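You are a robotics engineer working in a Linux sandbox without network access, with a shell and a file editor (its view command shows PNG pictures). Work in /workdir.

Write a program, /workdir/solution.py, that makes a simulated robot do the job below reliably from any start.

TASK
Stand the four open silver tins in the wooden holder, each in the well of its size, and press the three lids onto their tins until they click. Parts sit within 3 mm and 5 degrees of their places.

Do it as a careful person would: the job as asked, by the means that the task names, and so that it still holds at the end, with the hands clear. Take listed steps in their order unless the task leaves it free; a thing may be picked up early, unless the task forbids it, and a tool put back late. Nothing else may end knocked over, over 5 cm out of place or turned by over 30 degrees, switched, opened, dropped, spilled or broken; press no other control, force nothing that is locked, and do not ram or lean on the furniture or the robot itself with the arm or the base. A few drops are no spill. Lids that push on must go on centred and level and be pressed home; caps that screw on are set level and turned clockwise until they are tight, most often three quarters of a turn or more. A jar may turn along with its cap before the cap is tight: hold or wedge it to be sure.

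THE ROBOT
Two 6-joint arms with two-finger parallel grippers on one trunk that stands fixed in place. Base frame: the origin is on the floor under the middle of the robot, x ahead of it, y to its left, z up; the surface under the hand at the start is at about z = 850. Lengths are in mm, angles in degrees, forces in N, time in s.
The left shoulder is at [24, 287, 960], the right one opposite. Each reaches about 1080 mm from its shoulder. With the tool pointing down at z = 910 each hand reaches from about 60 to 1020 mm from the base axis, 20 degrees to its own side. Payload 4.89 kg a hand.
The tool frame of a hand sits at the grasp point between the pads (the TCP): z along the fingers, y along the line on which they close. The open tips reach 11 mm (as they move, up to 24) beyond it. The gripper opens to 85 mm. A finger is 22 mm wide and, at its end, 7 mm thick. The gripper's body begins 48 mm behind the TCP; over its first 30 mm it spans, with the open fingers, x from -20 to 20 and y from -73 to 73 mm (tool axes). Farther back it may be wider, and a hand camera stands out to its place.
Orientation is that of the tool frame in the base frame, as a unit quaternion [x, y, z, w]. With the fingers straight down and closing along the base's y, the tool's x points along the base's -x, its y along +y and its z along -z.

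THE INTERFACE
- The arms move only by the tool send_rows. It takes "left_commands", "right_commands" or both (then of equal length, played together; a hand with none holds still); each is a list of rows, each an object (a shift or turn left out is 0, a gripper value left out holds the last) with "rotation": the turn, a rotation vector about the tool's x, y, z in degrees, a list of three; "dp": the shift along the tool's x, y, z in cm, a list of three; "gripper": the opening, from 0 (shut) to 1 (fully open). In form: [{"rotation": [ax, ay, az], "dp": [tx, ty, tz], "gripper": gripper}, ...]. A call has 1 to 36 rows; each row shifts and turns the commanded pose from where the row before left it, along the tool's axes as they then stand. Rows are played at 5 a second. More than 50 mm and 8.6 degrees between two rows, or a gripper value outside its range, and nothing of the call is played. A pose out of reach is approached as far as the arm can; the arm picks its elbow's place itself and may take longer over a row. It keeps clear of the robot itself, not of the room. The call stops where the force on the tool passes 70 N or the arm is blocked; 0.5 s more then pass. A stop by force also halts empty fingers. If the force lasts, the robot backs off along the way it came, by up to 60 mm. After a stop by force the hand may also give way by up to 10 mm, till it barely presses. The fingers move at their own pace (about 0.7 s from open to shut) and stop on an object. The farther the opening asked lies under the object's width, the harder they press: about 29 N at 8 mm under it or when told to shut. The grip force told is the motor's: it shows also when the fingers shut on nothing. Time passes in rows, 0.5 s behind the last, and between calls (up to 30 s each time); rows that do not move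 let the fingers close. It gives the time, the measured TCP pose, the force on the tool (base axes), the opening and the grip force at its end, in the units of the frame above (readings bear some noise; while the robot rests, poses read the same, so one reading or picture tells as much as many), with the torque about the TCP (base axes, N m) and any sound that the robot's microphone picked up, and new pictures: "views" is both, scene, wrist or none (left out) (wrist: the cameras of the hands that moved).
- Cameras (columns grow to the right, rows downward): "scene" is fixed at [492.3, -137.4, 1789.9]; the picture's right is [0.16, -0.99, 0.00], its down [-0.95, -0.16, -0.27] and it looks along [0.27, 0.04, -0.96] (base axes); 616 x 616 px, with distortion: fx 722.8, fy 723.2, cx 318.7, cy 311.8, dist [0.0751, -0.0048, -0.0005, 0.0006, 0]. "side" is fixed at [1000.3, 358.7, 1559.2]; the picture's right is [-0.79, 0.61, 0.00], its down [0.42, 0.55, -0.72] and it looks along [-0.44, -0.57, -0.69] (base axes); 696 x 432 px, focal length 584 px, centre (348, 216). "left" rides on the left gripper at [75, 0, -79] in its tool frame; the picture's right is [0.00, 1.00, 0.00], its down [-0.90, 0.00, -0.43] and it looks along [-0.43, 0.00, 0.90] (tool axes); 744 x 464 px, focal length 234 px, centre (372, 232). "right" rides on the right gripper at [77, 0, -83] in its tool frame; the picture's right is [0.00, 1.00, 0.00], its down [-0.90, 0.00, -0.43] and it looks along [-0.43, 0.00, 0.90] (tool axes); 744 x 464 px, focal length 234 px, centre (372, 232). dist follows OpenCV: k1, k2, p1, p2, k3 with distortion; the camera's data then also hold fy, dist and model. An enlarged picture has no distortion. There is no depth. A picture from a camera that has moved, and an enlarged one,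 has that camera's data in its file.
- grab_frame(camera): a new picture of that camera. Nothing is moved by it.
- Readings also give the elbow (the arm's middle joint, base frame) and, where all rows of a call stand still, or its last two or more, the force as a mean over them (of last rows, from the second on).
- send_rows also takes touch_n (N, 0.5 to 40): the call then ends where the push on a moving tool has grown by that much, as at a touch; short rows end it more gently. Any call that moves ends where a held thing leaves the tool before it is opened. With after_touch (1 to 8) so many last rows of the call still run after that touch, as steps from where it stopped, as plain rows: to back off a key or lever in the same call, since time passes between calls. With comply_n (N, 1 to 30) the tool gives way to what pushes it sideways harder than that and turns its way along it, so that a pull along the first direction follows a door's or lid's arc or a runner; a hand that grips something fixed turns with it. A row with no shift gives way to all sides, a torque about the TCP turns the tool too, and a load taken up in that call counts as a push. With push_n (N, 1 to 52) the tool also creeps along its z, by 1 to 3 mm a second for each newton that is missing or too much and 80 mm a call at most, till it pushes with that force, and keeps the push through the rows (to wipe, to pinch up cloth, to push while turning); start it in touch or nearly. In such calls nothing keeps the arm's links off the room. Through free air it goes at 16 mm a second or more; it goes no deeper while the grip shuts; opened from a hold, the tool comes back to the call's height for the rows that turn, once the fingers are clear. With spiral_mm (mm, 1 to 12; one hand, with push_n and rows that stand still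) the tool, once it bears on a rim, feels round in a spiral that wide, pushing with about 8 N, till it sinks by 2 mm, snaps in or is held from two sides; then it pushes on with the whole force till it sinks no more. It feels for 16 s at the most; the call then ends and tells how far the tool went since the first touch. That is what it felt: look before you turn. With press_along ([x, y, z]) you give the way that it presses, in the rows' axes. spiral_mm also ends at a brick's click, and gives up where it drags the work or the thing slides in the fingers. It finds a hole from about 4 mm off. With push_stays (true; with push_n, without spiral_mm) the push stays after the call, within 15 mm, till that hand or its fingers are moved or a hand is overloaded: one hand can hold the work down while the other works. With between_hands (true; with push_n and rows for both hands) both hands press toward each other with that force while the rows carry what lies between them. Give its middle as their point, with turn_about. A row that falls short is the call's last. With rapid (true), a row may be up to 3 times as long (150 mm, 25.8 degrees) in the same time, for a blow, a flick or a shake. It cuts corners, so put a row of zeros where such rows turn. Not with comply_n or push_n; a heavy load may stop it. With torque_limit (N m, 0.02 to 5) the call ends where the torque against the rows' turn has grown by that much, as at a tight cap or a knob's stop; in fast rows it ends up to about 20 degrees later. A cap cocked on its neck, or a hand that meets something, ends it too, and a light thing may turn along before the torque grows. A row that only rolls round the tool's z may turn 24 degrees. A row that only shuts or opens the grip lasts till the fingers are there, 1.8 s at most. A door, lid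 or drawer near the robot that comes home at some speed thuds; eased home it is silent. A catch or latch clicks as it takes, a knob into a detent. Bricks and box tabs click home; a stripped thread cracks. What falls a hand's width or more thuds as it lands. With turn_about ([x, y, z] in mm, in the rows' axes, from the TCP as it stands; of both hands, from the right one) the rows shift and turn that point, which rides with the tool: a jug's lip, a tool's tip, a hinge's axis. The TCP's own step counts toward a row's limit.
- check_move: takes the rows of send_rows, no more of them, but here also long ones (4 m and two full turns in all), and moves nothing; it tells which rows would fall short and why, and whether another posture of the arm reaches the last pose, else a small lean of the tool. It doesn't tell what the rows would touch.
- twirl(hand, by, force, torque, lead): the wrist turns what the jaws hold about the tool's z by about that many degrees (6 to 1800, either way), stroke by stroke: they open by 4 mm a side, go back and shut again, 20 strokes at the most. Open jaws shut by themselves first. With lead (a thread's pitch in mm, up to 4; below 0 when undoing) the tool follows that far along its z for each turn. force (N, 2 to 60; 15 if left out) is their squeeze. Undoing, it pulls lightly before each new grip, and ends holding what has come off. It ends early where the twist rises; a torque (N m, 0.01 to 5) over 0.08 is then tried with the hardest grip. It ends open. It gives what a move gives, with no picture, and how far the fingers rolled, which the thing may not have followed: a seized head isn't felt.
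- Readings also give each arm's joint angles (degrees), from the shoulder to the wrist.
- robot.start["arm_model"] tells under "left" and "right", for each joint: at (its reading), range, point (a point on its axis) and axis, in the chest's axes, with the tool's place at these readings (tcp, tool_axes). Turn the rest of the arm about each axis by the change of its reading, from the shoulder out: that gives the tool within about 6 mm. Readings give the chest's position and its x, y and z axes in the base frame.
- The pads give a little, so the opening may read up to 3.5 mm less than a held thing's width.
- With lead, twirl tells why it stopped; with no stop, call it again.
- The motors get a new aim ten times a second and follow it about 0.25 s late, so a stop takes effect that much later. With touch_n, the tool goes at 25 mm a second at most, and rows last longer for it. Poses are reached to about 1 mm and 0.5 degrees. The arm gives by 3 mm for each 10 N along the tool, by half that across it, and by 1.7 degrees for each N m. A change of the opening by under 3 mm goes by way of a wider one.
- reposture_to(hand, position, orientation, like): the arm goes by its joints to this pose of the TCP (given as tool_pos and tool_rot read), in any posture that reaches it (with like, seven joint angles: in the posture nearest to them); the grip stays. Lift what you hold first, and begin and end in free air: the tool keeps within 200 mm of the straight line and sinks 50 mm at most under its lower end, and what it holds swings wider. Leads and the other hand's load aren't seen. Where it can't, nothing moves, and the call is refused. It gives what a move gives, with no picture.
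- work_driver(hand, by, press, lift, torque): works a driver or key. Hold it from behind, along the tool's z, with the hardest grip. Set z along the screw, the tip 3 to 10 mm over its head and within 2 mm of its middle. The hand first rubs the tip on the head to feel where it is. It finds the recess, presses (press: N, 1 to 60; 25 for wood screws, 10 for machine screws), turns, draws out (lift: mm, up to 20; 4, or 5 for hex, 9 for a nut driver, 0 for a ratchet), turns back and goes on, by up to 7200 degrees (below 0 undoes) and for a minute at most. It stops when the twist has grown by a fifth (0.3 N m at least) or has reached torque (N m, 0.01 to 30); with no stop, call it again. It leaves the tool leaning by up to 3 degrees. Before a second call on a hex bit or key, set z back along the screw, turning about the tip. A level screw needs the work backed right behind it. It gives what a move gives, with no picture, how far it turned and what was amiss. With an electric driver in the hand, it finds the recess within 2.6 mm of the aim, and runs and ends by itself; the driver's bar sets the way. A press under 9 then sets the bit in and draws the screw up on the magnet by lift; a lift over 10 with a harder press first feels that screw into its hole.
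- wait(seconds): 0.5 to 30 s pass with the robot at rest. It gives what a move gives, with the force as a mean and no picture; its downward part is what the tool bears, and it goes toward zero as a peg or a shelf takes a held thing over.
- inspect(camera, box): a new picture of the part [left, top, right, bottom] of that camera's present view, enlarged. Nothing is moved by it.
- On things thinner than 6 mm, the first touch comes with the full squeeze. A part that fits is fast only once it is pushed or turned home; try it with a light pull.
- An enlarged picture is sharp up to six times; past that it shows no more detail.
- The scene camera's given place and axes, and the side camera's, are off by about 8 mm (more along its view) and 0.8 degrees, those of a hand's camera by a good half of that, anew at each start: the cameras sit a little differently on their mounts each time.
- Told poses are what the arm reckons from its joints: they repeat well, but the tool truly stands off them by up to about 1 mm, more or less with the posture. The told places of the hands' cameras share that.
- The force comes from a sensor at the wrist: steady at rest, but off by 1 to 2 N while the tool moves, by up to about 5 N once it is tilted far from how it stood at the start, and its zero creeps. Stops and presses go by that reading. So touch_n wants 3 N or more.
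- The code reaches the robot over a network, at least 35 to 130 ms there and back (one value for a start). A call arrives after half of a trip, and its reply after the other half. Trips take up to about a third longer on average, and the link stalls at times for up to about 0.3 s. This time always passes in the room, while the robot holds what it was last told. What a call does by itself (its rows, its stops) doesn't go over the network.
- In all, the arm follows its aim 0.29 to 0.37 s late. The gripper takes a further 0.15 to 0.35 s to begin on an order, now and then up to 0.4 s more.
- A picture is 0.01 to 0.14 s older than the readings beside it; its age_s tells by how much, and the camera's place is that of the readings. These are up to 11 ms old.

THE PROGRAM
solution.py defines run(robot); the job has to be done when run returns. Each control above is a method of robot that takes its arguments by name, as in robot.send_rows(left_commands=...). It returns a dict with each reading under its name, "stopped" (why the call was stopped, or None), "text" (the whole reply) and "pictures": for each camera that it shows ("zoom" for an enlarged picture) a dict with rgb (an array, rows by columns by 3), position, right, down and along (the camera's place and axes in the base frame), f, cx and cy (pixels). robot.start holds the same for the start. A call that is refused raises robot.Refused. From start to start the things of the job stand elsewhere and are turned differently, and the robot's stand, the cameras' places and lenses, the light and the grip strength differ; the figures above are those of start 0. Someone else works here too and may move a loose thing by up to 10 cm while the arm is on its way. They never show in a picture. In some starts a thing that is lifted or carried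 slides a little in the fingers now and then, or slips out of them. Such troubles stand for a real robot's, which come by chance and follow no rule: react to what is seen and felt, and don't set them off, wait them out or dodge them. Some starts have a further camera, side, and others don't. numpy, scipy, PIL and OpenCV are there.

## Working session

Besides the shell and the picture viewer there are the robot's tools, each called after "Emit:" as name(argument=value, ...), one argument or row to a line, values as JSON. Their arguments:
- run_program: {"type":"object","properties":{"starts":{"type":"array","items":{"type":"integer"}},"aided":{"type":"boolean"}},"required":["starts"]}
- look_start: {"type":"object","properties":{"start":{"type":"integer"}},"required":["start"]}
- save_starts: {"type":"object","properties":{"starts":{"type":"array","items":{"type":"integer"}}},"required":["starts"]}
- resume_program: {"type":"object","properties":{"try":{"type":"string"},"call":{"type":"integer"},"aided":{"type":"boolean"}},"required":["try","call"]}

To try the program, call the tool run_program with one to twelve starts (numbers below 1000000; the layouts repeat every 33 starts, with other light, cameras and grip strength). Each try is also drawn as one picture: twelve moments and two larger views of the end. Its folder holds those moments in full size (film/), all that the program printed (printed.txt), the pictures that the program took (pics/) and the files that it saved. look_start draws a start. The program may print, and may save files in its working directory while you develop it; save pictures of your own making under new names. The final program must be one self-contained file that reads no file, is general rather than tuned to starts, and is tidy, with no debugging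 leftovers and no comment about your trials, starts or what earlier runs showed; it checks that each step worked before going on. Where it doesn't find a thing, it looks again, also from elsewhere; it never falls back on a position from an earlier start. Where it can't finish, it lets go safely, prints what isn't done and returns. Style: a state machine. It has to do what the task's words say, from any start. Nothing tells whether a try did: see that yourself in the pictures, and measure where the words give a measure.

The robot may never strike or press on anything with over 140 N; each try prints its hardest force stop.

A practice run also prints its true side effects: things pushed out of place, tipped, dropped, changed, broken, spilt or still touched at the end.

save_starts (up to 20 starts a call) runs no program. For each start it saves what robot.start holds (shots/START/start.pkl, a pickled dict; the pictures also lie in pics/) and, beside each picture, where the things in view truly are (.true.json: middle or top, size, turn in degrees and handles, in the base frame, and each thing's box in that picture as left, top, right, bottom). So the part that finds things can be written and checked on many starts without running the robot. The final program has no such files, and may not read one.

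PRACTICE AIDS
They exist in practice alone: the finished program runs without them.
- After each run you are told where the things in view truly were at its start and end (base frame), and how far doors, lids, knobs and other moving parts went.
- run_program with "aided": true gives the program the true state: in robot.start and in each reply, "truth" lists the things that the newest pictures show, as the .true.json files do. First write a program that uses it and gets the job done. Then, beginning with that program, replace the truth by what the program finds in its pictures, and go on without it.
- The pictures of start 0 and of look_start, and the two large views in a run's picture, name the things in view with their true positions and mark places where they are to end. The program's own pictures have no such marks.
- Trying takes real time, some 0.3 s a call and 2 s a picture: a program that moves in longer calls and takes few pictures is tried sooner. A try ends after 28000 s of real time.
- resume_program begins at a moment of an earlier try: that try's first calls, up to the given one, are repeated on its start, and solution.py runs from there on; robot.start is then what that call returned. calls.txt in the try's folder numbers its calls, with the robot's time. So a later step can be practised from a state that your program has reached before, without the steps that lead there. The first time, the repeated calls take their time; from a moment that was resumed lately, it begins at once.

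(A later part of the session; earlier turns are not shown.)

```bash
cd /workdir && cat src/c_arm.py src/d_plan.py
```

```text
# ---------------------------------------------------------------------------------------------
# The arms
# ---------------------------------------------------------------------------------------------

FULL_OPENING = 85.0
PAD_HALF = 11.0
ARM_SPAN, WRIST_OFFSET, WRIST_LINK, HAND_LENGTH = 806.0, 127.0, 100.0, 242.0
CAMERA_AT = np.array([76.7, 0.0, -83.0])
CAMERA_AXES = np.array([[0.0, 1.0, 0.0], [-0.9031, 0.0, -0.4295], [-0.4295, 0.0, 0.9031]]).T

# Edges of one fully open finger in the tool frame: two ends, and the direction off the finger.
FINGER_EDGES = np.array([[[9.3, 44.0, 10.1], [9.3, 48.5, 10.1], [0, 0, 1]],
                         [[-11.6, 43.2, 5.0], [-11.6, 43.2, -22.0], [0, -1, 0]],
                         [[6.0, 43.2, 11.75], [-6.0, 43.2, 11.75], [0, -1, 0]],
                         [[11.0, 49.56, 6.5], [11.0, 49.56, 2.0], [0, 1, 0]]])


class Setback(Exception):
    """A step didn't go as planned."""


@dataclass(frozen=True)
class Pose:
    """A hand's pose. At yaw 0 the camera is on the robot's side; a positive lean points the fingers away from it."""
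    position: np.ndarray
    yaw: float = 0.0
    lean: float = 0.0

    @cached_property
    def rotation(self):
        return turn(UP, self.yaw) @ turn([0, 1, 0], -self.lean) @ np.diag([-1.0, 1.0, -1.0])

    def place(self, points):
        return self.position + points @ self.rotation.T

    def shifted(self, shift):
        return replace(self, position=self.position + shift)

    def raised(self, height):
        return self.shifted(UP * height)

    def toward(self, other, share):
        return Pose(self.position + (other.position - self.position) * share,
                    self.yaw + (other.yaw - self.yaw) * share, self.lean + (other.lean - self.lean) * share)

    def bringing(self, point, target):
        """The pose, turned like this one, that has a point of the tool frame at the target."""
        return replace(self, position=target - self.rotation @ point)


def tip_depth(opening):
    """How far the fingertips reach beyond the TCP."""
    return float(np.interp(opening, [0, 15, 28, 36, 45, 57, 70, 85], [24.1, 24.6, 24.1, 23.2, 22, 19.8, 16.4, 11]))


def finger_blocks(opening, tip):
    """Pads, their backings and the linkages, as blocks of points in the tool frame."""
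    for side in (1, -1):
        inner = side * opening / 2
        yield lattice(np.linspace(-PAD_HALF, PAD_HALF, 5), inner + side * np.array([0, 3.5, 7]), [tip, tip - 35])
        yield lattice([-9, 0, 9], inner + side * np.array([7, 14]), [tip - 8, tip - 20, tip - 35])
        yield lattice([-20, 0, 20], inner + side * np.array([5, 18, 31]), [tip - 35, -48])


def hand_points(opening, tip):
    """Points on the outside of the whole hand, in the tool frame."""
    body = lattice([-20, 0, 20], np.linspace(-60, 60, 9), [-48, -65])
    wrist = lattice([-42, 0, 42], np.linspace(-45, 45, 7), [-80, -110, -140])
    camera = CAMERA_AT + lattice([-24, -8, 8, 24], [-24, 0, 24], [4, -26]) @ CAMERA_AXES.T
    return np.vstack([*finger_blocks(opening, tip), body, wrist, camera])


def fingertip_pixels(grey):
    """The ends of the two dark fingers that reach up into the picture from its sides."""
    dark = cv2.morphologyEx((grey < 0.62 * np.median(grey[:150])).astype(np.uint8), cv2.MORPH_OPEN, np.ones((9, 9)))
    labels, (height, width), tips = cv2.connectedComponents(dark)[1], grey.shape, []
    for columns in (np.arange(width // 3), width - 1 - np.arange(width // 3)):
        at_border = np.bincount(labels[height // 3:height * 3 // 4, columns[:width // 8]].ravel(), minlength=2)
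        finger = labels[:, columns] == 1 + at_border[1:].argmax()
        wide = np.flatnonzero(finger.sum(1) > 20)
        if not len(wide):
            raise Setback("the fingers don't show in the picture")
        tips.append([columns[finger[wide[0]:wide[0] + 3].any(0)].mean(), wide[0]])
    return np.array(tips)


def calibrate_camera(picture):
    """The camera's true place and axes in the tool frame, from a picture of the open fingers."""
    view = View(picture, CAMERA_AT, CAMERA_AXES)
    grey = np.exp(view.light) - 8.0
    edges = np.concatenate([FINGER_EDGES * [1, -1, 1], FINGER_EDGES])
    tips = fingertip_pixels(grey)

    def mount(change):
        view.origin = CAMERA_AT + change[:3]
        view.axes = CAMERA_AXES @ Rotation.from_rotvec(np.radians(change[3:])).as_matrix()

    def tip_misses(shift):
        mount(np.append(shift, np.zeros(3)))
        return (view.pixels(edges[[0, 4], :2].mean(1)) - tips).ravel()

    def edge_misses(change, traces):
        mount(change)
        misses = [change[3:] / 0.45]
        for (first, last), trace in zip(view.pixels(edges[:, :2]), traces):
            misses.append((trace - first) @ unit((last - first)[::-1] * [1, -1]) / 0.6)
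        return np.concatenate(misses)

    change = np.append(least_squares(tip_misses, np.zeros(3)).x, np.zeros(3))
    for span in (2.5, 1.2):
        mount(change)
        traces = []
        for first, last, outward in edges:
            found, _, good = view.edges(-grey, np.linspace(first, last, 16), np.tile(outward, (16, 1)), span, 10.0)
            traces.append(view.pixels(found[good]))
        fit = least_squares(edge_misses, change, args=(traces,), loss="soft_l1")
        change = fit.x
    if len(fit.fun) < 70 or np.median(np.abs(fit.fun)) > 1.5 or np.linalg.norm(change[:3]) > 35:
        raise Setback("the fingers' edges don't fit")
    mount(change)
    return view.origin, view.axes, float(np.median(view.tint[:150]))


class Arm:
    """One arm with its hand and camera. Moves are reckoned from the measured pose."""

    def __init__(self, robot, name):
        self.robot, self.name = robot, name
        self.side = 1 if name == "left" else -1
        self.base = np.add(robot.start["chest position"], robot.start["arm_model"][name]["point"][0])
        self.lens = robot.start["pictures"][name]
        self.camera_at, self.camera_axes, self.table_tint = CAMERA_AT, CAMERA_AXES, None
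        self.held = None            # the part in the fingers, in the tool frame
        self.clicked = False
        self.read(robot.start)

    def read(self, reply):
        self.position = np.array(reply[f"{self.name}_tool_pos"], float)
        self.rotation = Rotation.from_quat(reply[f"{self.name}_tool_rot"]).as_matrix()
        self.width = float(reply[f"{self.name}_width"])
        self.clicked |= "snap" in str(reply.get("heard"))

    @property
    def pose(self):
        yaw, fingers = wrap(bearing(self.rotation[:, 1]) - 90), self.rotation[:, 2]
        return Pose(self.position, yaw, math.degrees(math.atan2(fingers @ heading(yaw), -fingers[2])))

    @property
    def load(self):
        return self.held.moved(self.rotation, self.position)

    def hold(self, part):
        self.held = part.moved(self.rotation.T, -self.rotation.T @ self.position)

    def above(self, pose):
        return self.position[2] - pose.position[2]

    def azimuth(self, point):
        """The direction in which the arm stretches when its wrist is over a point."""
        span = max(flat_distance(point, self.base), WRIST_OFFSET)
        return bearing(point - self.base) + self.side * math.degrees(math.asin(WRIST_OFFSET / span))

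    def reaches(self, pose):
        wrist = pose.place(-UP * HAND_LENGTH)
        azimuth = self.azimuth(wrist)
        joint = wrist - WRIST_LINK * unit(np.cross(pose.rotation[:, 2], heading(azimuth + 90))) - self.base
        return 250 < math.hypot(joint @ heading(azimuth), joint[2]) < ARM_SPAN and abs(pose.yaw - azimuth) < 150

    def send(self, rows, **settings):
        """Play rows; returns whether they were stopped early."""
        reply = self.robot.send_rows(**{f"{self.name}_commands": rows}, **settings)
        self.read(reply)
        if self.held and self.width < 2 * self.held.kind.radius - 5:
            self.held = None
            raise Setback("it slipped out of the fingers")
        return bool(reply["stopped"])

    def rows_to(self, target, step):
        start, position, rotation, rows = self.pose, self.position, self.rotation, []
        swing = math.hypot(target.yaw - start.yaw, target.lean - start.lean)
        count = min(34, math.ceil(max(np.linalg.norm(target.position - position) / step, swing / 7.5, 1)))
        for k in range(count):
            pose = start.toward(target, (k + 1) / count)
            rows.append({"dp": (rotation.T @ (pose.position - position) / 10).tolist(),
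                         "rotation": np.degrees(Rotation.from_matrix(rotation.T @ pose.rotation).as_rotvec()).tolist()})
            position, rotation = pose.position, pose.rotation
        return rows

    def move(self, target, step=45.0, opening=None):
        rows = self.rows_to(target, step) + [{"dp": [0, 0, 0]}] * 2
        if opening is not None:
            rows[0]["gripper"] = min(1.0, opening / FULL_OPENING)
        if self.send(rows) and np.linalg.norm(self.position - target.position) > 12:
            raise Setback(f"the {self.name} arm was stopped on its way")

    def feel(self, target, step, force=4.0):
        """Move slowly, and stop at a touch; returns whether there was one."""
        return self.send(self.rows_to(target, step) + [{"dp": [0, 0, 0]}], touch_n=force)

    def work_in(self):
        """Feel round for the opening below, and push the held part down into it."""
        self.send([{"dp": [0, 0, 0]}] * 3, push_n=8, spiral_mm=4, press_along=(self.rotation.T @ -UP).tolist())

    def grip(self, opening):
        self.held = None
        self.send([{"gripper": min(1.0, opening / FULL_OPENING)}] * 2)

    def picture(self, point, half_width):
        """An enlarged picture around a point of the tool frame; the half width is in pixels."""
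        size = np.array(self.lens["rgb"].shape[1::-1])
        local = (point - self.camera_at) @ self.camera_axes
        half = np.clip(half_width, size[0] / 12, size[0] / 2) * size / size[0]
        middle = np.clip(size / 2 + self.lens["f"] * local[:2] / local[2], half, size - half)
        box = np.round([*(middle - half), *(middle + half)]).astype(int).tolist()
        return self.robot.inspect(camera=self.name, box=box)["pictures"]["zoom"]

    def calibrate(self):
        self.camera_at, self.camera_axes, self.table_tint = calibrate_camera(self.picture(-8 * UP, 150))

    def look(self, target, extent):
        """A view that shows this far to each side of the target, with the fingers blanked."""
        point = self.rotation.T @ (target - self.position)
        picture = self.picture(point, self.lens["f"] * extent / np.linalg.norm(point - self.camera_at))
        view = View(picture, self.position + self.rotation @ self.camera_at, self.rotation @ self.camera_axes,
                    self.table_tint)
        for block in finger_blocks(self.width, tip_depth(self.width) + 0.5):
            view.hide(self.position + (block * [1.1, 1.0, 1.0]) @ self.rotation.T)
        return view

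    def rim_patterns(self, shifts, tilts):
        """Picture the held part. For each tilt and shift that it may have undergone in the fingers,
        give the pattern of edges across where its rim would then be."""
        held, patterns = self.held, []
        view = self.look(self.load.top, held.kind.radius + 25)
        layer = 4 * view.tint if held.kind.is_lid else view.light
        radii = held.kind.radius + np.linspace(-4.5, 0.5, 15)
        band = held.top - held.centre + circle(held.axis, 60)[:, None] * radii[None, :, None]
        for tilt in tilts:
            points = held.centre + np.array(shifts)[:, None, None] + band @ turn([0, 1, 0], tilt).T
            slopes = np.diff(view.sample(layer, self.position + points @ self.rotation.T), axis=-1)
            patterns.append(np.tanh(np.nan_to_num(slopes) / 0.15).reshape(len(shifts), -1))
        return unit(np.array(patterns) + 1e-9)


# ---------------------------------------------------------------------------------------------
# What is known of the table, and planning on it
# ---------------------------------------------------------------------------------------------

UNKNOWN_MISFIT = 12.0       # a sighting that fits worse than this isn't taken for a part
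TRAVEL_Z = TABLE_Z + 50.0   # nothing travels lower than this
HOVER = 45.0
FREE_TABLE = np.array([560.0, 0.0, TABLE_Z])
YAWS = np.arange(-110.0, 111.0, 10.0)


@dataclass
class Sighting:
    """Something silver, and the parts that it could be. It has none if it isn't a level disc."""
    place: np.ndarray
    options: list = field(default_factory=list)
    views: list = field(default_factory=list)
    tipped_misfits: dict = field(default_factory=dict)

    def misfit_tipped(self, kind):
        if kind not in self.tipped_misfits:
            self.tipped_misfits[kind] = fit_tipped(self.views, kind, self.place).misfit if self.views else math.inf
        return self.tipped_misfits[kind]

    def as_kind(self, kind):
        return min((part for part in self.options if part.kind == kind), key=lambda part: part.misfit, default=None)


class Obstacles:
    """A height map, widened by several margins."""
    WEIGHTS = {2: 30.0, 4: 6.0, 8: 2.0, 14: 0.5}

    def __init__(self, heights):
        self.heights = heights.astype(np.float32)
        self.widened = {margin: cv2.dilate(self.heights, disc_kernel(int(2 * margin / WORK_AREA.step) + 1))
                        for margin in self.WEIGHTS}

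    def crowding(self, points):
        """A cost for coming near to things; infinite for running deep into one."""
        cells = WORK_AREA.cells(points)
        if (self.heights[cells] - points[:, 2]).max() > 11:
            return math.inf
        return sum(weight * math.sqrt(np.clip(self.widened[margin][cells] + 1 - points[:, 2], 0, 4).sum() / 8)
                   for margin, weight in self.WEIGHTS.items())

    def lift(self, points):
        """How much higher the points have to be to travel safely."""
        return float((np.maximum(self.widened[14][WORK_AREA.cells(points)] + 10, TRAVEL_Z) - points[:, 2]).max())

    def free_spot(self):
        room = cv2.distanceTransform((self.heights <= TABLE_Z).astype(np.uint8), cv2.DIST_L2, 5) * WORK_AREA.step
        points = WORK_AREA.points(TABLE_Z)
        worth = np.minimum(room, 100) - 0.3 * np.linalg.norm(points - FREE_TABLE, axis=-1)
        worth[points[..., 0] < FREE_TABLE[0] - 50] = -np.inf
        return points[np.unravel_index(worth.argmax(), worth.shape)]


class Scene:
    def __init__(self):
        self.holder, self.bowls, self.sightings = None, [], []
        self.ground = np.full(WORK_AREA.shape, np.nan)

    def update(self, views):
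        """Replace what was known of the area that a pair of views shows."""
        def in_sight(place):
            return all(view.sees(place + circle(UP, 8) * 32).all() for view in views)

        self.holder = find_holder(views) or self.holder
        discs, others = silver_things(*views)
        fresh = [Sighting(disc.centre, list(level_parts(views, disc, self.holder)), views) for disc in discs]
        fresh += [Sighting(place, [], views) for place in others]
        kept = [old for old in self.sightings if not in_sight(old.place)]
        self.sightings = kept + [new for new in fresh if all(flat_distance(new.place, old.place) > 15 for old in kept)]
        bowls = find_bowls(views)
        self.bowls = bowls + [old for old in self.bowls if all(flat_distance(old, new) > 110 for new in bowls)]
        cleared = deepcopy(views)
        for sighting, view in product(self.sightings, cleared):
            view.hide(self.body(sighting).outline(4.0))
        heights = ground_heights(cleared)
        self.ground = np.where(np.isnan(heights), self.ground, heights)

    @staticmethod
    def body(sighting):
        guess = Part(TINS["small"], sighting.place)
        return min(sighting.options, key=lambda part: part.misfit, default=guess)

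    def note(self, part):
        self.forget(part.centre)
        self.sightings.append(Sighting(part.centre, [replace(part, misfit=0.0)]))

    def forget(self, place):
        self.sightings = [old for old in self.sightings if flat_distance(old.place, place) > 20]

    def parts(self):
        """The likeliest way to share out the sightings among the tins and lids."""
        table = [[sighting.as_kind(kind) for sighting in self.sightings] for kind in KINDS]
        costs = np.array([[min(part.misfit if part else math.inf, UNKNOWN_MISFIT) for part in row] for row in table])
        return {KINDS[k]: table[k][s] for k, s in zip(*linear_sum_assignment(costs)) if costs[k, s] < UNKNOWN_MISFIT}

    def leads(self, kind):
        """The places where a part may be, the likeliest first: where it was recognised, then where it may lie tipped."""
        parts = self.parts()
        if kind in parts:
            yield parts[kind].centre
        unexplained = [sighting for sighting in self.sightings
                       if all(flat_distance(sighting.place, part.centre) > 12 for part in parts.values())]
        for sighting in sorted(unexplained, key=lambda sighting: sighting.misfit_tipped(kind)):
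            if sighting.misfit_tipped(kind) < TIPPED_MISFIT:
                yield sighting.place

    def obstacles(self, without=None):
        """Everything that is known to stand about, but for the thing at one place. What hasn't been seen is tall."""
        gap, nearest = distance_transform_edt(np.isnan(self.ground), return_indices=True)
        heights = np.where(gap * WORK_AREA.step < 45, self.ground[tuple(nearest)], BOWL_Z)
        bodies = [bowl + circle(UP, 24) * (BOWL_RADIUS + 3) for bowl in self.bowls]
        bodies += [self.holder.corners()] if self.holder else []
        bodies += [self.body(sighting).outline() for sighting in self.sightings
                   if without is None or flat_distance(sighting.place, without) > 15]
        for body in bodies:
            heights = np.where(WORK_AREA.mask(body), np.maximum(heights, body[:, 2].max()), heights)
        return Obstacles(np.nan_to_num(heights, nan=BOWL_Z))


@dataclass
class Plan:
    """How to move a part: straight to its goal, or else to the free table."""
    arm: Arm
    grasp: Pose
    release: Pose
    opening: float
    direct: bool
    cost: float


def choose_hold(kind, tilt, stands):
    """Where the part's middle is to lie in the tool frame, and how long the pads' contact with it is then.

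    The tilt is that of its axis against the fingers. Each stand is a lean of the hand with the height of the
    part's middle above the ground there, which the pads' corners have to clear."""
    middles = lattice(np.arange(-8, 8.5), [0], np.arange(-10, 12, 0.5))
    for lean, height in stands:
        up = Pose(UP, 0, lean).rotation.T @ UP
        middles = middles[height - middles @ up - PAD_HALF * abs(up[0]) >= 2.0]
    if not len(middles):
        return None, 0.0
    axis = np.array([math.sin(math.radians(tilt)), 0, -math.cos(math.radians(tilt))])
    line = middles[:, None] + np.linspace(-0.5, 0.5, 31)[:, None] * kind.height * axis
    contact = np.clip(np.minimum(PAD_HALF - np.abs(line[..., 0]), -line[..., 2]) / 4, 0, 1).mean(1) * kind.height
    best = (np.minimum(contact, 14) - 0.1 * np.abs(middles[:, 0]) + 0.05 * middles[:, 2]).argmax()
    return middles[best] + UP * tip_depth(2 * kind.radius), float(contact[best])


def best_pose(arm, hold, centre, yaws, lean, hand, obstacles):
    """The yaw with the most room at which the arm can have its hold at this centre, with its cost."""
    choices = [(math.inf, None)]
    for yaw in yaws:
        pose = Pose(centre, yaw, lean).bringing(hold, centre)
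        if arm.reaches(pose) and arm.reaches(pose.raised(HOVER)):
            choices.append((obstacles.crowding(pose.place(hand)) + 0.015 * abs(yaw - arm.azimuth(centre)), pose))
    return min(choices, key=lambda choice: choice[0])


def ways_to_turn(part):
    """The ways to take a part: its tilt in the hand's plane before and after, the yaws, and a cost."""
    if part.tilt < 12:
        return [(0.0, 0.0, YAWS, 0.0)]
    if part.tilt > 168:
        return [(180.0, 90.0, YAWS, 0.0)]
    sides = [(part.tilt, wrap(bearing(part.axis) + 180)), (-part.tilt, bearing(part.axis))]
    return [(tilt, math.copysign(end, tilt), [yaw], cost) for tilt, yaw in sides if abs(yaw) <= 125
            for end, cost in ((max(0.0, abs(tilt) - 90) if abs(tilt) < 105 else 90.0, 0.0), (90.0, 40.0))]


def plan_move(arms, part, goal, obstacles):
    """The best plan that brings an upright part to its goal or, failing that, nearer to it."""
    kind, spot, plans = part.kind, obstacles.free_spot(), []
    opening = 2 * kind.radius + (10 if part.tilt < 12 else 16)
    hand = hand_points(opening, tip_depth(2 * kind.radius))
    above_holder = goal[2] - HOLDER_Z
    in_well = abs(part.centre[2] - part.half_height - WELL_FLOOR_Z) < 1
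    above_ground = part.centre[2] - HOLDER_Z if in_well else part.half_height
    for tilt, end_tilt, yaws, cost in ways_to_turn(part):
        resting = Part(kind, spot, turn([0, 1, 0], end_tilt) @ UP).half_height
        ends = [(spot + UP * resting, resting, False)] + ([(goal, above_holder, True)] if tilt == 0 else [])
        swing = tilt - end_tilt
        leans = np.arange(0, 17, 2) if tilt == 0 else np.arange(max(-50, swing - 50), min(42, swing + 42) + 1, 6)
        for lean, (end, above_end, direct) in product(leans, ends):
            hold, contact = choose_hold(kind, tilt - lean, [(lean, above_ground), (lean - swing, above_end)])
            for arm in arms if contact > 2.0 else []:
                grasp_cost, grasp = best_pose(arm, hold, part.centre, yaws, lean, hand, obstacles)
                release_cost, release = best_pose(arm, hold, end, YAWS, lean - swing, hand, obstacles)
                leaning = (lean ** 2 + (lean - swing) ** 2) / (60 if tilt == 0 else 600)
                total = cost + grasp_cost + release_cost + leaning + (0 if direct else 25) + max(0, 5 - contact)
                if total < math.inf:
                    plans.append(Plan(arm, grasp, release, opening, direct, total))
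    return min(plans, key=lambda plan: plan.cost, default=None)


def vantage(arm, target, distance, swing=0.0, sideways=0.0):
    """The most upright pose that points the fingers at a target from this far off, or None."""
    yaw = float(np.clip(arm.azimuth(target), -35, 35)) + swing
    poses = (Pose(target, yaw, lean).bringing(np.array([0, sideways, distance]), target) for lean in range(0, 40, 2))
    return next(filter(arm.reaches, poses), None)
```

```bash
cd /workdir && cat src/e_job.py
```

```text
# ---------------------------------------------------------------------------------------------
# The job
# ---------------------------------------------------------------------------------------------

SURVEY_PLACES = [(790, -190), (790, 130), (560, 0)]
SEARCH_PLACES = SURVEY_PLACES + [(640, -330), (640, 330), (900, -280), (900, 0), (900, 280)]
MOST_TRIES = 10             # for each part
STUCK = 4.5                 # a part that stays this far above its place hasn't found the opening


class State(Enum):
    CALIBRATE = auto()
    SURVEY = auto()
    CHOOSE = auto()
    LOCATE = auto()
    STUDY = auto()
    SEARCH = auto()
    PICK = auto()
    SET_DOWN = auto()
    SEAT = auto()
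    CAP = auto()
    PRESS = auto()
    VERIFY = auto()
    INSPECT = auto()
    RECOVER = auto()
    FINISH = auto()
    DONE = auto()


class Job:
    """The state machine: each state is the method of its name, and returns the next state."""

    def __init__(self, robot):
        self.robot = robot
        self.arms = [Arm(robot, "right"), Arm(robot, "left")]
        self.arm = self.arms[0]             # the one at work; the other is parked
        self.scene = Scene()
        self.done, self.tries = set(), Counter()
        self.kind = self.part = self.plan = None
        self.last_seen = dict.fromkeys(KINDS, FREE_TABLE)
        self.visited, self.unsearched = [], []      # places, in this try to find the part
        self.rim_pattern = None             # of the held part, as it looked when it was taken

    def run(self):
        state, setbacks_in_a_row = State.CALIBRATE, 0
        while state is not State.DONE:
            try:
                state, setbacks_in_a_row = getattr(self, state.name.lower())(), 0
            except (Setback, self.robot.Refused) as setback:
                print(f"{state.name.lower()} ({self.kind or 'setting up'}): {setback}")
                setbacks_in_a_row += 1
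                state = {4: State.FINISH, 5: State.DONE}.get(setbacks_in_a_row, State.RECOVER)
        undone = [str(kind) for kind in KINDS if kind not in self.done]
        print(f"Not in place: {', '.join(undone)}." if undone else "All four tins stand in their wells, and the lids are on.")

    # States ----------------------------------------------------------------------------------

    def calibrate(self):
        for arm in self.arms:
            for y in (250, 130, 370, 190):
                arm.move(Pose(np.array([440.0, arm.side * y, TABLE_Z + 120])), opening=FULL_OPENING)
                with suppress(Setback):
                    arm.calibrate()
                    break
            arm.move(self.parking(arm))
        if any(arm.table_tint is None for arm in self.arms):
            print("A hand camera can't be calibrated.")
            return State.FINISH
        return State.SURVEY

    def survey(self):
        """Look over the table, and on till the holder has been seen."""
        earlier = self.scene.holder
        for count, place in enumerate(SEARCH_PLACES):
            if count < len(SURVEY_PLACES) or self.scene.holder is earlier:
                self.scan(np.array([*place, BOARD_Z]), 240)
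        if self.scene.holder is earlier:
            print("The holder can't be found.")
            return State.FINISH
        return State.CHOOSE

    def choose(self):
        """All tins come before the lids; a part that gave trouble waits till the others had their turn."""
        waiting = [kind for kind in KINDS if kind not in self.done and self.tries[kind] < MOST_TRIES
                   and (not kind.is_lid or TINS[kind.size] in self.done)]
        if not waiting:
            return State.INSPECT
        self.kind = min(waiting, key=lambda kind: (kind.is_lid, self.tries[kind] // 3))
        self.visited, self.unsearched = [], [self.last_seen[self.kind][:2], *SEARCH_PLACES]
        self.tries[self.kind] += 1
        return State.LOCATE

    def locate(self):
        """Take a fresh, near look at the next place where the part may be."""
        place = next((lead for lead in self.scene.leads(self.kind)
                      if all(flat_distance(lead, old) > 20 for old in self.visited)), None)
        if place is None:
            return State.SEARCH
        self.visited.append(place)
        self.scan(place, 140)
        self.part = self.scene.parts().get(self.kind)
        if self.part and flat_distance(self.part.centre, place) < 40:
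            return State.VERIFY if self.is_home(self.part) else State.PICK
        near = [lead for lead in self.scene.leads(self.kind) if flat_distance(lead, place) < 25]
        self.visited += near[:1]
        return State.STUDY if near else State.LOCATE

    def study(self):
        """Look from several sides at the place just visited, where a part seems to lie tipped."""
        place, views = self.visited[-1], []
        for pose in filter(None, (vantage(self.arm, place, 85, swing) for swing in (-65, 0, 65))):
            self.travel(pose, opening=FULL_OPENING)
            views.append(self.arm.look(place, 75))
        missing = set(KINDS) - self.done - set(self.scene.parts()) - {self.kind}
        self.part = study_part(views, self.kind, missing, place)
        if self.part:
            self.scene.note(self.part)
        return State.PICK if self.part and self.part.kind == self.kind else State.LOCATE

    def search(self):
        if not self.unsearched:
            self.tries[self.kind] += MOST_TRIES // 2
            raise Setback("it can't be found")
        self.scan(np.array([*self.unsearched.pop(0), BOARD_Z]), 220)
        return State.LOCATE

    def pick(self):
        part, kind = self.part, self.kind
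        self.last_seen[kind] = part.centre
        self.plan = plan = plan_move(self.arms, part, self.goal(), self.scene.obstacles(without=part.centre))
        if not plan:
            raise Setback("no hand can get at it")
        arm, grasp = self.use(plan.arm), plan.grasp
        self.travel(grasp.raised(HOVER), opening=plan.opening)
        if part.tilt < 12:
            centre = self.pinpoint(part, arm.look(part.top, kind.radius + 35)).centre
            grasp, part = grasp.shifted(centre - part.centre), replace(part, centre=centre)
        arm.move(grasp.raised(2 * part.half_height + 8), step=15)
        arm.feel(grasp, step=3)
        if arm.above(grasp) > 2.0:
            raise Setback("the fingers met something on the way down")
        arm.grip(0)
        if abs(arm.width + 0.8 - 2 * kind.radius) > 2.0:
            raise Setback(f"the fingers hold something {arm.width:.0f} mm wide")
        self.scene.forget(part.centre)
        arm.hold(part)
        arm.held.centre[1] = 0.0
        if not plan.direct:
            return State.SET_DOWN
        self.rim_pattern = arm.rim_patterns([np.zeros(3)], [0.0])[0, 0]
        return State.CAP if kind.is_lid else State.SEAT

    def set_down(self):
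        """Put the held part on the free table, turned as planned, to take it anew from there."""
        arm, release = self.arm, self.plan.release
        load = arm.held.moved(release.rotation, release.position)
        release = release.bringing(arm.held.centre, self.scene.obstacles().free_spot() + UP * load.half_height)
        self.travel(release.raised(HOVER))
        arm.move(release.raised(10), step=15)
        if not arm.feel(release.raised(-14), step=1.5):
            raise Setback("the table isn't felt")
        self.let_go()
        return State.SURVEY if self.plan.direct else State.CHOOSE

    def seat(self):
        arm, kind = self.arm, self.kind
        self.travel(self.plan.release.raised(HOVER))
        self.check_grip()
        view = arm.look(self.scene.holder.centre, 140)
        view.hide(arm.load.outline(2.0))
        holder = fit_holder([view], self.scene.holder, (6.0, 2.5))
        if not holder:
            raise Setback("the holder isn't where it was")
        self.scene.holder = holder
        if self.insert(self.goal(), 8) > STUCK:
            raise Setback("it doesn't go into its well")
        self.let_go()
        return State.VERIFY

    def cap(self):
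        arm, tin = self.arm, TINS[self.kind.size]
        self.travel(self.plan.release.raised(HOVER))
        self.check_grip()
        view = arm.look(self.goal(), tin.radius + 35)
        view.hide(arm.load.outline(1.0))
        below = self.pinpoint(Part(tin, self.goal(tin)), view)
        if self.insert(below.centre + self.goal() - self.goal(tin), 14) > STUCK and not arm.clicked:
            raise Setback("it doesn't go onto its tin")
        self.let_go()
        return State.VERIFY

    def press(self):
        """Press the middle of a lid that is on its tin with the shut fingertips."""
        arm = self.arm
        pose = vantage(arm, self.part.top, tip_depth(0) + HOVER)
        pose = pose.bringing(np.array([PAD_HALF if pose.lean else 0.0, 0.0, tip_depth(0)]), self.part.top)
        self.travel(pose.raised(HOVER), opening=0)
        arm.move(pose.raised(8), step=15)
        arm.feel(pose.raised(-24), step=1, force=30)
        proud = arm.above(pose)
        arm.move(pose.raised(HOVER), step=15)
        if abs(proud) > (3.0 if arm.clicked else 1.5):
            raise Setback("it isn't pressed home")
        self.done.add(self.kind)
        return State.CHOOSE

    def verify(self):
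        """See that the part stands level at its goal."""
        goal = Part(self.kind, self.goal())
        self.travel(vantage(self.arm, goal.top, 70), opening=FULL_OPENING)
        self.part = self.pinpoint(goal, self.arm.look(goal.top, self.kind.radius + 35))
        self.scene.note(self.part)
        if not self.is_home(self.part):
            raise Setback("it isn't at its place")
        if self.kind.is_lid:
            return State.PRESS
        self.done.add(self.kind)
        return State.CHOOSE

    def inspect(self):
        """A last look at the holder; whatever is no longer in its place is taken up again."""
        self.scan(self.scene.holder.centre, 130)
        parts = self.scene.parts()
        uppermost = [kind for kind in self.done if kind.is_lid or LIDS.get(kind.size) not in self.done]
        astray = {kind for kind in uppermost if kind not in parts or not self.is_home(parts[kind])}
        self.done -= astray
        return State.CHOOSE if astray else State.FINISH

    def recover(self):
        """Get clear after a setback; put down what is held, or else look where the part has got to."""
        arm = self.arm
        if not self.scene.holder:
            return State.FINISH
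        if arm.held:
            arm.move(arm.pose.raised(20), step=10)
            self.plan.release = replace(arm.pose, yaw=0.0)
            return State.SET_DOWN
        self.rise(opening=max(arm.width + 8, 20))
        self.scan(np.array([*arm.pose.place(UP * 20)[:2], BOARD_Z]), 200)
        return State.CHOOSE

    def finish(self):
        if self.arm.held:
            self.arm.feel(self.arm.pose.raised(TABLE_Z - self.arm.load.centre[2]), step=3)
            self.let_go()
        self.rise()
        self.arm.move(self.parking(self.arm))
        return State.DONE

    # Helpers ---------------------------------------------------------------------------------

    def goal(self, kind=None):
        """Where a part's middle is to end."""
        kind = kind or self.kind
        top = WELL_FLOOR_Z + TINS[kind.size].height + (LID_RISE if kind.is_lid else 0.0)
        return np.array([*self.scene.holder.well(kind.size)[:2], top - kind.height / 2])

    def is_home(self, part):
        miss = part.centre - self.goal(part.kind)
        return part.tilt < 5 and np.linalg.norm(miss[:2]) < 4.5 and abs(miss[2]) < 3

    @staticmethod
    def parking(arm):
        return Pose(np.array([420.0, arm.side * 430.0, TABLE_Z + 250]))

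    def nearest_arm(self, place):
        return min(self.arms, key=lambda arm: flat_distance(arm.base, place) - (60 if arm is self.arm else 0))

    def use(self, arm):
        if arm is not self.arm:
            self.travel(self.parking(self.arm))
            self.arm = arm
        return arm

    def travel(self, target, opening=None):
        """Go to a pose, high enough over everything on the way."""
        arm, start, obstacles = self.arm, self.arm.pose, self.scene.obstacles()
        if not target:
            raise Setback("the place is out of reach")
        width = max(arm.width, opening or 0)
        body = hand_points(width, tip_depth(min(arm.width, FULL_OPENING if opening is None else opening)))
        body = np.vstack([body, arm.held.outline()]) if arm.held else body
        way = [start.toward(target, share) for share in np.linspace(0, 1, 40)]
        level = max(pose.position[2] + obstacles.lift(pose.place(body)) for pose in way)
        step = 30 if arm.held else 45
        if level > start.position[2] + 1:
            arm.move(start.raised(level - start.position[2]), step=20)
        if level > target.position[2] + 3:
            arm.move(target.raised(level - target.position[2]), step, opening)
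        arm.move(target, step, opening)

    def rise(self, opening=None):
        if self.arm.position[2] < TRAVEL_Z + 40:
            if opening:
                self.arm.grip(opening)
            self.arm.move(self.arm.pose.raised(HOVER), step=15)

    def let_go(self):
        part = self.arm.load
        self.last_seen[part.kind] = part.centre
        self.scene.note(part)
        self.arm.grip(self.arm.width + 9)
        self.arm.move(self.arm.pose.raised(HOVER), step=15)

    def scan(self, place, distance):
        """Look at a place from two sides, and bring the scene up to date there."""
        arm, views = self.use(self.nearest_arm(place)), []
        poses = [vantage(arm, place, distance, sideways=sideways) for sideways in (-42, 42)]
        for pose in poses:
            self.travel(pose, opening=FULL_OPENING)
            views.append(arm.look(place, 0.9 * (distance + 100)))
        self.scene.update(views)
        self.last_seen.update({kind: part.centre for kind, part in self.scene.parts().items()})

    @staticmethod
    def pinpoint(part, view):
        """The exact place of a level part that is expected within a few mm."""
        disc = fit_disc([view], part.top, part.kind.face_radius, (5.0, 2.0, 1.0))
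        if not disc or disc.share < 0.5 or abs(disc.radius - part.kind.face_radius) > 1.0:
            raise Setback(f"the {part.kind} isn't where it was expected")
        return replace(part, centre=part.centre + disc.centre - part.top)

    def check_grip(self):
        """See whether the part has slid in the fingers since it was taken, and follow it if so."""
        steps, tilts = np.arange(-8, 8.5, 0.5), np.array([0.0, -6.0, 6.0, -12.0, 12.0])
        shifts = lattice(steps, [0], steps)
        likeness = self.arm.rim_patterns(shifts, tilts) @ self.rim_pattern
        doubts = np.linalg.norm(shifts @ self.arm.rotation.T * [0.035, 0.035, 0.012], axis=1)     # it mostly sinks
        likeness -= doubts + 0.012 * np.abs(tilts)[:, None]
        tilt, shift = np.unravel_index(likeness.argmax(), likeness.shape)
        if tilts[tilt] or likeness.max() < 0.25:
            raise Setback("it has turned in the fingers")
        self.arm.held.centre += shifts[shift]

    def insert(self, centre, force):
        """Lower the held part till its middle is at this centre; returns by how much it stays above."""
        arm = self.arm
        home, arm.clicked = self.plan.release.bringing(arm.held.centre, centre), False
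        arm.move(home.raised(16), step=15)
        arm.move(home.raised(12), step=2)
        arm.feel(home.raised(-4), step=1)
        if arm.above(home) > STUCK:         # a firmer push lets it slide in over the rounded edge
            arm.feel(arm.pose.raised(-12), step=1, force=9)
        if arm.above(home) > STUCK:
            arm.work_in()
        if 0.5 < arm.above(home) < STUCK or self.kind.is_lid and arm.above(home) < STUCK and not arm.clicked:
            arm.feel(arm.pose.raised(-10), step=1, force=force)
        return arm.above(home)


def run(robot):
    Job(robot).run()
```

```bash
cd /workdir && cat src/dev.py build.sh exp/ed.py exp/dl.py exp/sh.sh exp/bench.py exp/contrast.py; ls runs shots | head -120
```

```text
# ---- development logger
import pickle as _pk, traceback as _tb
np.set_printoptions(precision=1, suppress=True, linewidth=200)
_LOG=[]; _J=[None]; _TR={}
def _wrap_state(name):
    f=getattr(Job,name)
    def g(self):
        _J[0]=self; self._state=name
        print(f'== {name} {self.kind} t={getattr(self.robot,"_t",0)} n={getattr(self.robot,"_n",0)}')
        return f(self)
    setattr(Job,name,g)
for _s in State:
    if _s is not State.DONE: _wrap_state(_s.name.lower())
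_look=Arm.look
def _look2(self,target,extent):
    v=_look(self,target,extent); pic=self._pic
    _LOG.append(dict(state=_J[0]._state,kind=str(_J[0].kind),hand=self.name,jpg=cv2.imencode('.png',pic['rgb'])[1],f=pic['f'],cx=pic['cx'],cy=pic['cy'],origin=v.origin,axes=v.axes,tint=self.table_tint,position=self.position,rotation=self.rotation,width=self.width,target=target,extent=extent,truth=dict(_TR),held=self.held and (self.held.centre,self.held.axis)))
    print('   look',len(_LOG)-1,self.name,self.position)
    return v
Arm.look=_look2
_picture=Arm.picture
def _picture2(self,*a):
    self._pic=_picture(self,*a); return self._pic
Arm.picture=_picture2
_cal=Arm.calibrate
def _cal2(self):
    try: _cal(self); print('   cal',self.name,self.camera_at-CAMERA_AT,np.degrees(Rotation.from_matrix(CAMERA_AXES.T@self.camera_axes).as_rotvec()).round(2).tolist(),round(self.table_tint,2))
    except Setback as e: print('   cal failed',e); raise
    finally:
        pic=self._pic; _LOG.append(dict(state='cal',kind='',hand=self.name,jpg=cv2.imencode('.png',pic['rgb'])[1],f=pic['f'],cx=pic['cx'],cy=pic['cy']))
Arm.calibrate=_cal2
_fd=fit_disc
def fit_disc(views,centre,radius,spans,*a,**k):
    d=_fd(views,centre,radius,spans,*a,**k)
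    if len(views)==1: print('   disc',d and (d.centre-centre,'r %.2f/%.2f sh %.2f'%(d.radius,radius,d.share),d.centre))
    return d
_fh=fit_holder
def fit_holder(views,holder,spans):
    h=_fh(views,holder,spans); print('   holder',h and (h.centre,round(h.yaw,2))); return h
_pm=plan_move
def plan_move(arms,part,goal,obs):
    p=_pm(arms,part,goal,obs); print('   plan',part.centre,'tilt %.0f brg %.0f'%(part.tilt,bearing(part.axis)),p and (p.arm.name,p.grasp.position,round(float(p.grasp.yaw)),round(float(p.grasp.lean)),p.release.position,round(float(p.release.yaw)),round(float(p.release.lean)),p.direct,round(float(p.cost),1))); return p
_up=Scene.update
def _up2(self,views):
    _up(self,views); print('   scene',[(str(k),p.centre.round().astype(int).tolist(),round(p.tilt),round(float(p.misfit),1)) for k,p in self.parts().items()],'n',len(self.sightings),'bowls',[b[:2].tolist() for b in self.bowls])
Scene.update=_up2
_sp=study_part
def study_part(views,wanted,kinds,place):
    p=_sp(views,wanted,kinds,place); print('   study',place,p and (str(p.kind),p.centre,round(p.tilt),round(bearing(p.axis)),round(float(p.misfit),2))); return p
_rp=Arm.rim_patterns
def _rp2(self,shifts,tilts):
    p=_rp(self,shifts,tilts)
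    if len(tilts)>1:
        c=p@_J[0].rim_pattern; print('   grip','zero %.2f'%c[0,len(shifts)//2],[(t,round(float(x.max()),2),shifts[x.argmax()][::2].tolist()) for t,x in zip(tilts.tolist(),c)][:3])
    return p
Arm.rim_patterns=_rp2
class _Robot:
    def __init__(s,r): s._r=r; s._n=0; s._t=0; s.start=r.start; s.Refused=r.Refused; s._note(r.start)
    def _note(s,res):
        for t in res.get('truth') or []: _TR[t['name']]=t
        s._t=res.get('clock',s._t)
    def inspect(s,**k):
        s._n+=1; res=s._r.inspect(**k); s._note(res); return res
    def send_rows(s,**k):
        s._n+=1; res=s._r.send_rows(**k); s._note(res); h='left' if 'left_commands' in k else 'right'
        rows=k[h+'_commands']; ex={a:b for a,b in k.items() if not a.endswith('commands') and a!='press_along'}
        if ex or res['stopped'] or res.get('heard') or 'dp' not in rows[0]:
            print('   call',s._n,h,ex,res[h+'_tool_pos'],'F',res[h+'_ft_force'],'w',res[h+'_width'],res.get('heard') or '',(res['stopped'] or '')[:60],[v for a,v in res.items() if 'went' in a])
        return res
_run=run
def run(robot):
    import io,contextlib,sys
    buf=io.StringIO(); r=_Robot(robot)
    try:
        with contextlib.redirect_stdout(buf): _run(r)
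    except Exception: buf.write(_tb.format_exc())
    finally:
        _pk.dump(_LOG,open('log.pkl','wb')); open('dev.txt','w').write(buf.getvalue())
        print('\n'.join(l[:160] for l in buf.getvalue().split('\n') if l and not l.startswith(('==','   ')))[-700:],'t',r._t)
#!/bin/bash
cd /workdir
cat src/[a-z]_*.py > solution.py
[ "$1" = dev ] && cat src/dev.py >> solution.py
[ -n "$2" ] && cat "$2" >> solution.py
python3 -c "import ast;ast.parse(open('solution.py').read())" && wc -l solution.py
def sub(name,old,new,count=1):
    p='/workdir/src/'+name; s=open(p).read()
    assert s.count(old)>=1,(name,old)
    assert count!=1 or s.count(old)==1,('many',name,old)
    open(p,'w').write(s.replace(old,new))
def between(name,start,end,new):
    p='/workdir/src/'+name; s=open(p).read()
    i=s.index(start); j=s.index(end,i+1) if end else len(s)
    open(p,'w').write(s[:i]+new+s[j:])
import sys; sys.path.insert(0,'/workdir/exp')
from lib import *
import pickle,glob
from util import sheet
np.set_printoptions(precision=2,suppress=True,linewidth=200)
def load(run): return pickle.load(open(glob.glob(f'/workdir/runs/{run}/log.pkl')[0],'rb'))
def pic(l): return dict(rgb=cv2.imdecode(l['jpg'],1),f=l['f'],cx=l['cx'],cy=l['cy'])
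def view(l):
    v=View(pic(l),l['origin'],l['axes'],l['tint'])
    for b in finger_blocks(l['width'],tip_depth(l['width'])+.5): v.hide(l['position']+(b*[1.1,1,1])@l['rotation'].T)
    return v
def draw(im,v,P,col=(255,0,0),r=1):
    for u in v.pixels(np.atleast_2d(P)): cv2.circle(im,(int(round(u[0])),int(round(u[1]))),r,col,-1)
    return im
if __name__=='__main__':
    L=load(sys.argv[1]); idx=[int(a) for a in sys.argv[2:]]
    ims=[cv2.putText(pic(L[i])['rgb'],f"{i} {L[i]['state']} {L[i]['kind']}",(5,25),0,.8,(255,255,0),2) for i in idx]
    n=len(ims); sheet(ims,1 if n==1 else 2 if n<=4 else 3 if n<=9 else 4,scale=1 if n<=2 else .8 if n<=4 else .6 if n<=9 else .5)
#!/bin/bash
# compact log
grep -v '^   look\|== choose\|== locate' runs/$1/dev.txt | sed "s/np.float64//g; s/array//g; s/stopped in row/stop/; s/ (right hand)//; s/ (left hand)//; s/the force on the tool change.*\[\]/touch/; s/  */ /g; s/'//g" | awk '{ if ($1=="scene") print substr($0,1,'${2:-0}'); else print substr($0,1,200)}' | grep -v '^$'
import sys; sys.path.insert(0,'exp')
import warnings; warnings.filterwarnings('ignore')
from dl import *
from multiprocessing import Pool
cv2.setNumThreads(1)
N={'large tin':'large silver tin','medium tin':'silver disc tin','small tin':'small silver tin','tiny tin':'tiny silver tin','large lid':'large silver lid','small lid':'small silver lid','tiny lid':'tiny silver lid'}
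K={str(k):k for k in KINDS}
def scans(L):
    i=0
    while i<len(L)-1:
        if L[i]['state'] in('survey','locate','search','recover','inspect') and L[i+1]['state']==L[i]['state']:
            yield i; i+=2
        else: i+=1
def truths(L,i):
    T=L[i+1]['truth']; P={}
    for k,n in N.items():
        if n in T and T[n]['tilt']<4:
            t=T[n]; P[k]=np.array([*t['centre'][:2],t['centre'][2]+K[k].height/2])
    for s in LIDS:
        if s+' lid' in P and s+' tin' in P and flat_distance(P[s+' lid'],P[s+' tin'])<5: del P[s+' tin']
    return P
def one(r):
    L=load(r); out=[]; H=None
    for i in list(scans(L))[:16]:
        V=[view(L[i]),view(L[i+1])]; H=find_holder(V) or H
        D,O=silver_things(*V); P=truths(L,i)
        for k,p in P.items():
            if not all(v.sees(p+circle(UP,8)*(K[k].radius+6)).all() for v in V): continue
            d=min(D,key=lambda d:flat_distance(d.centre,p),default=None); dist=np.linalg.norm(V[0].origin-p); near=flat_distance(p,L[i]['target'])<20 and L[i]['state']=='locate'
            if d and flat_distance(d.centre,p)<8:
                b=min(level_parts(V,d,H),key=lambda q:q.misfit)
                res='ok' if str(b.kind)==k and b.tilt==0 and b.misfit<12 else 'wrong'
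                out.append((r,i,k,res,near,dist,d.radius-K[k].face_radius,d.centre[2]-p[2],d.share,b.misfit,str(b.kind),b.tilt))
            else: out.append((r,i,k,'odd' if any(flat_distance(o,p)<15 for o in O) else 'none',near,dist,0,0,0,0,'',0))
        for d in D:
            if all(flat_distance(d.centre,t['centre'])>10 for n,t in L[i+1]['truth'].items() if 'silver' in n):
                b=min(level_parts(V,d,H),key=lambda q:q.misfit)
                if b.misfit<12: out.append((r,i,str(d.centre.round()),'false',False,0,0,0,d.share,b.misfit,str(b.kind),b.tilt))
        out.append((r,i,'','others',False,len(O)))
    return out
if __name__=='__main__':
    import os
    runs=[os.path.basename(p) for a in (sys.argv[1:] or ['009_*','010_*','007_*']) for p in sorted(glob.glob('runs/'+a))]
    R=sum(Pool().map(one,runs,1),[]); pickle.dump(R,open('/tmp/bench.pkl','wb'))
    print('others/scan',np.mean([x[5] for x in R if x[3]=='others'])); R=[x for x in R if x[3]!='others']
    print('all',Counter(x[3] for x in R),'near',Counter(x[3] for x in R if x[4]))
    for r in runs:
        c=Counter(x[3] for x in R if x[0]==r); c.pop('ok',0)
        if sum(c.values())>3: print(r,dict(c),'of',sum(x[0]==r for x in R),[(x[1],x[2],x[3]) for x in R if x[0]==r and x[4] and x[3]!='ok'])
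    for k in N:
        a=np.array([x[6:10] for x in R if x[2]==k and x[3] in('ok','wrong')],float); print(k,'dr,dz,share,misfit',a.mean(0),a.std(0))
    for x in [x for x in R if x[3] in('wrong','false')][:14]: print(x[:4],np.array(x[5:10],float),x[10:])
import json,glob,sys,numpy as np,cv2
from PIL import Image
rows=[]
for d in sorted(glob.glob('shots/*'),key=lambda p:int(p.split('/')[1])):
    c={'tin':[],'lid':[],'hold':[]}
    for cam in('right','left'):
        f=glob.glob(f'{d}/pics/*_{cam}.png')[0]; rgb=np.array(Image.open(f).convert('RGB')).astype(np.float32)+8; t=np.log(rgb[...,2]/rgb[...,0])
        T=json.load(open(f.replace('.png','.true.json'))); T=T if isinstance(T,list) else T.get('things') or list(T.values())[0]
        for o in T:
            if 'silver' in o['name'] and o.get('tilt',0)<5:
                l,u,r,b=o['box']; cx,cy=(l+r)/2,(u+b)/2; R=min(r-l,b-u)/2; Rm=max(r-l,b-u)/2
                if R<4 or Rm>1.5*R: continue
                yy,xx=np.mgrid[:t.shape[0],:t.shape[1]]; dd=np.hypot(xx-cx,yy-cy)
                if np.median(rgb[dd<Rm*1.6].mean(-1))<50: continue
                c['lid' if 'lid' in o['name'] else 'tin'].append(np.percentile(t[dd<R*.8],70)-np.median(t[(dd>Rm*1.15)&(dd<Rm*1.6)]))
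    rows.append((int(d.split('/')[1]),*[np.median(c[k]) if c[k] else np.nan for k in('tin','lid')]))
a=np.array(rows); np.set_printoptions(precision=3,suppress=True,linewidth=200)
print('tin',[(int(r[0]),round(r[1],3)) for r in sorted(rows,key=lambda r:np.nan_to_num(r[1],nan=9))[:10]],np.nanpercentile(a[:,1],[10,50,90]))
print('lid',[(int(r[0]),round(r[2],3)) for r in sorted(rows,key=lambda r:np.nan_to_num(r[2],nan=9))[:10]],np.nanpercentile(a[:,2],[10,50,90]))
runs:
003_start9
004_start9
005_start29
006_start0
006_start14
006_start15
006_start17
006_start22
006_start9
007_start29
008_start0
008_start17
008_start9
009_start0
009_start17
009_start9
010_start1
010_start10
010_start11
010_start14
010_start15
010_start2
010_start3
010_start4
010_start5
010_start6
010_start7
010_start8

shots:
0
1
10
11
12
13
14
15
16
17
18
19
2
20
21
22
23
24
25
26
27
28
29
3
30
31
32
33
34
35
36
37
38
39
4
40
41
42
43
44
45
46
47
48
49
5
50
51
52
53
54
55
56
57
58
59
6
60
61
62
63
64
65
66
67
68
69
7
70
71
72
73
74
75
76
77
78
79
8
9
```

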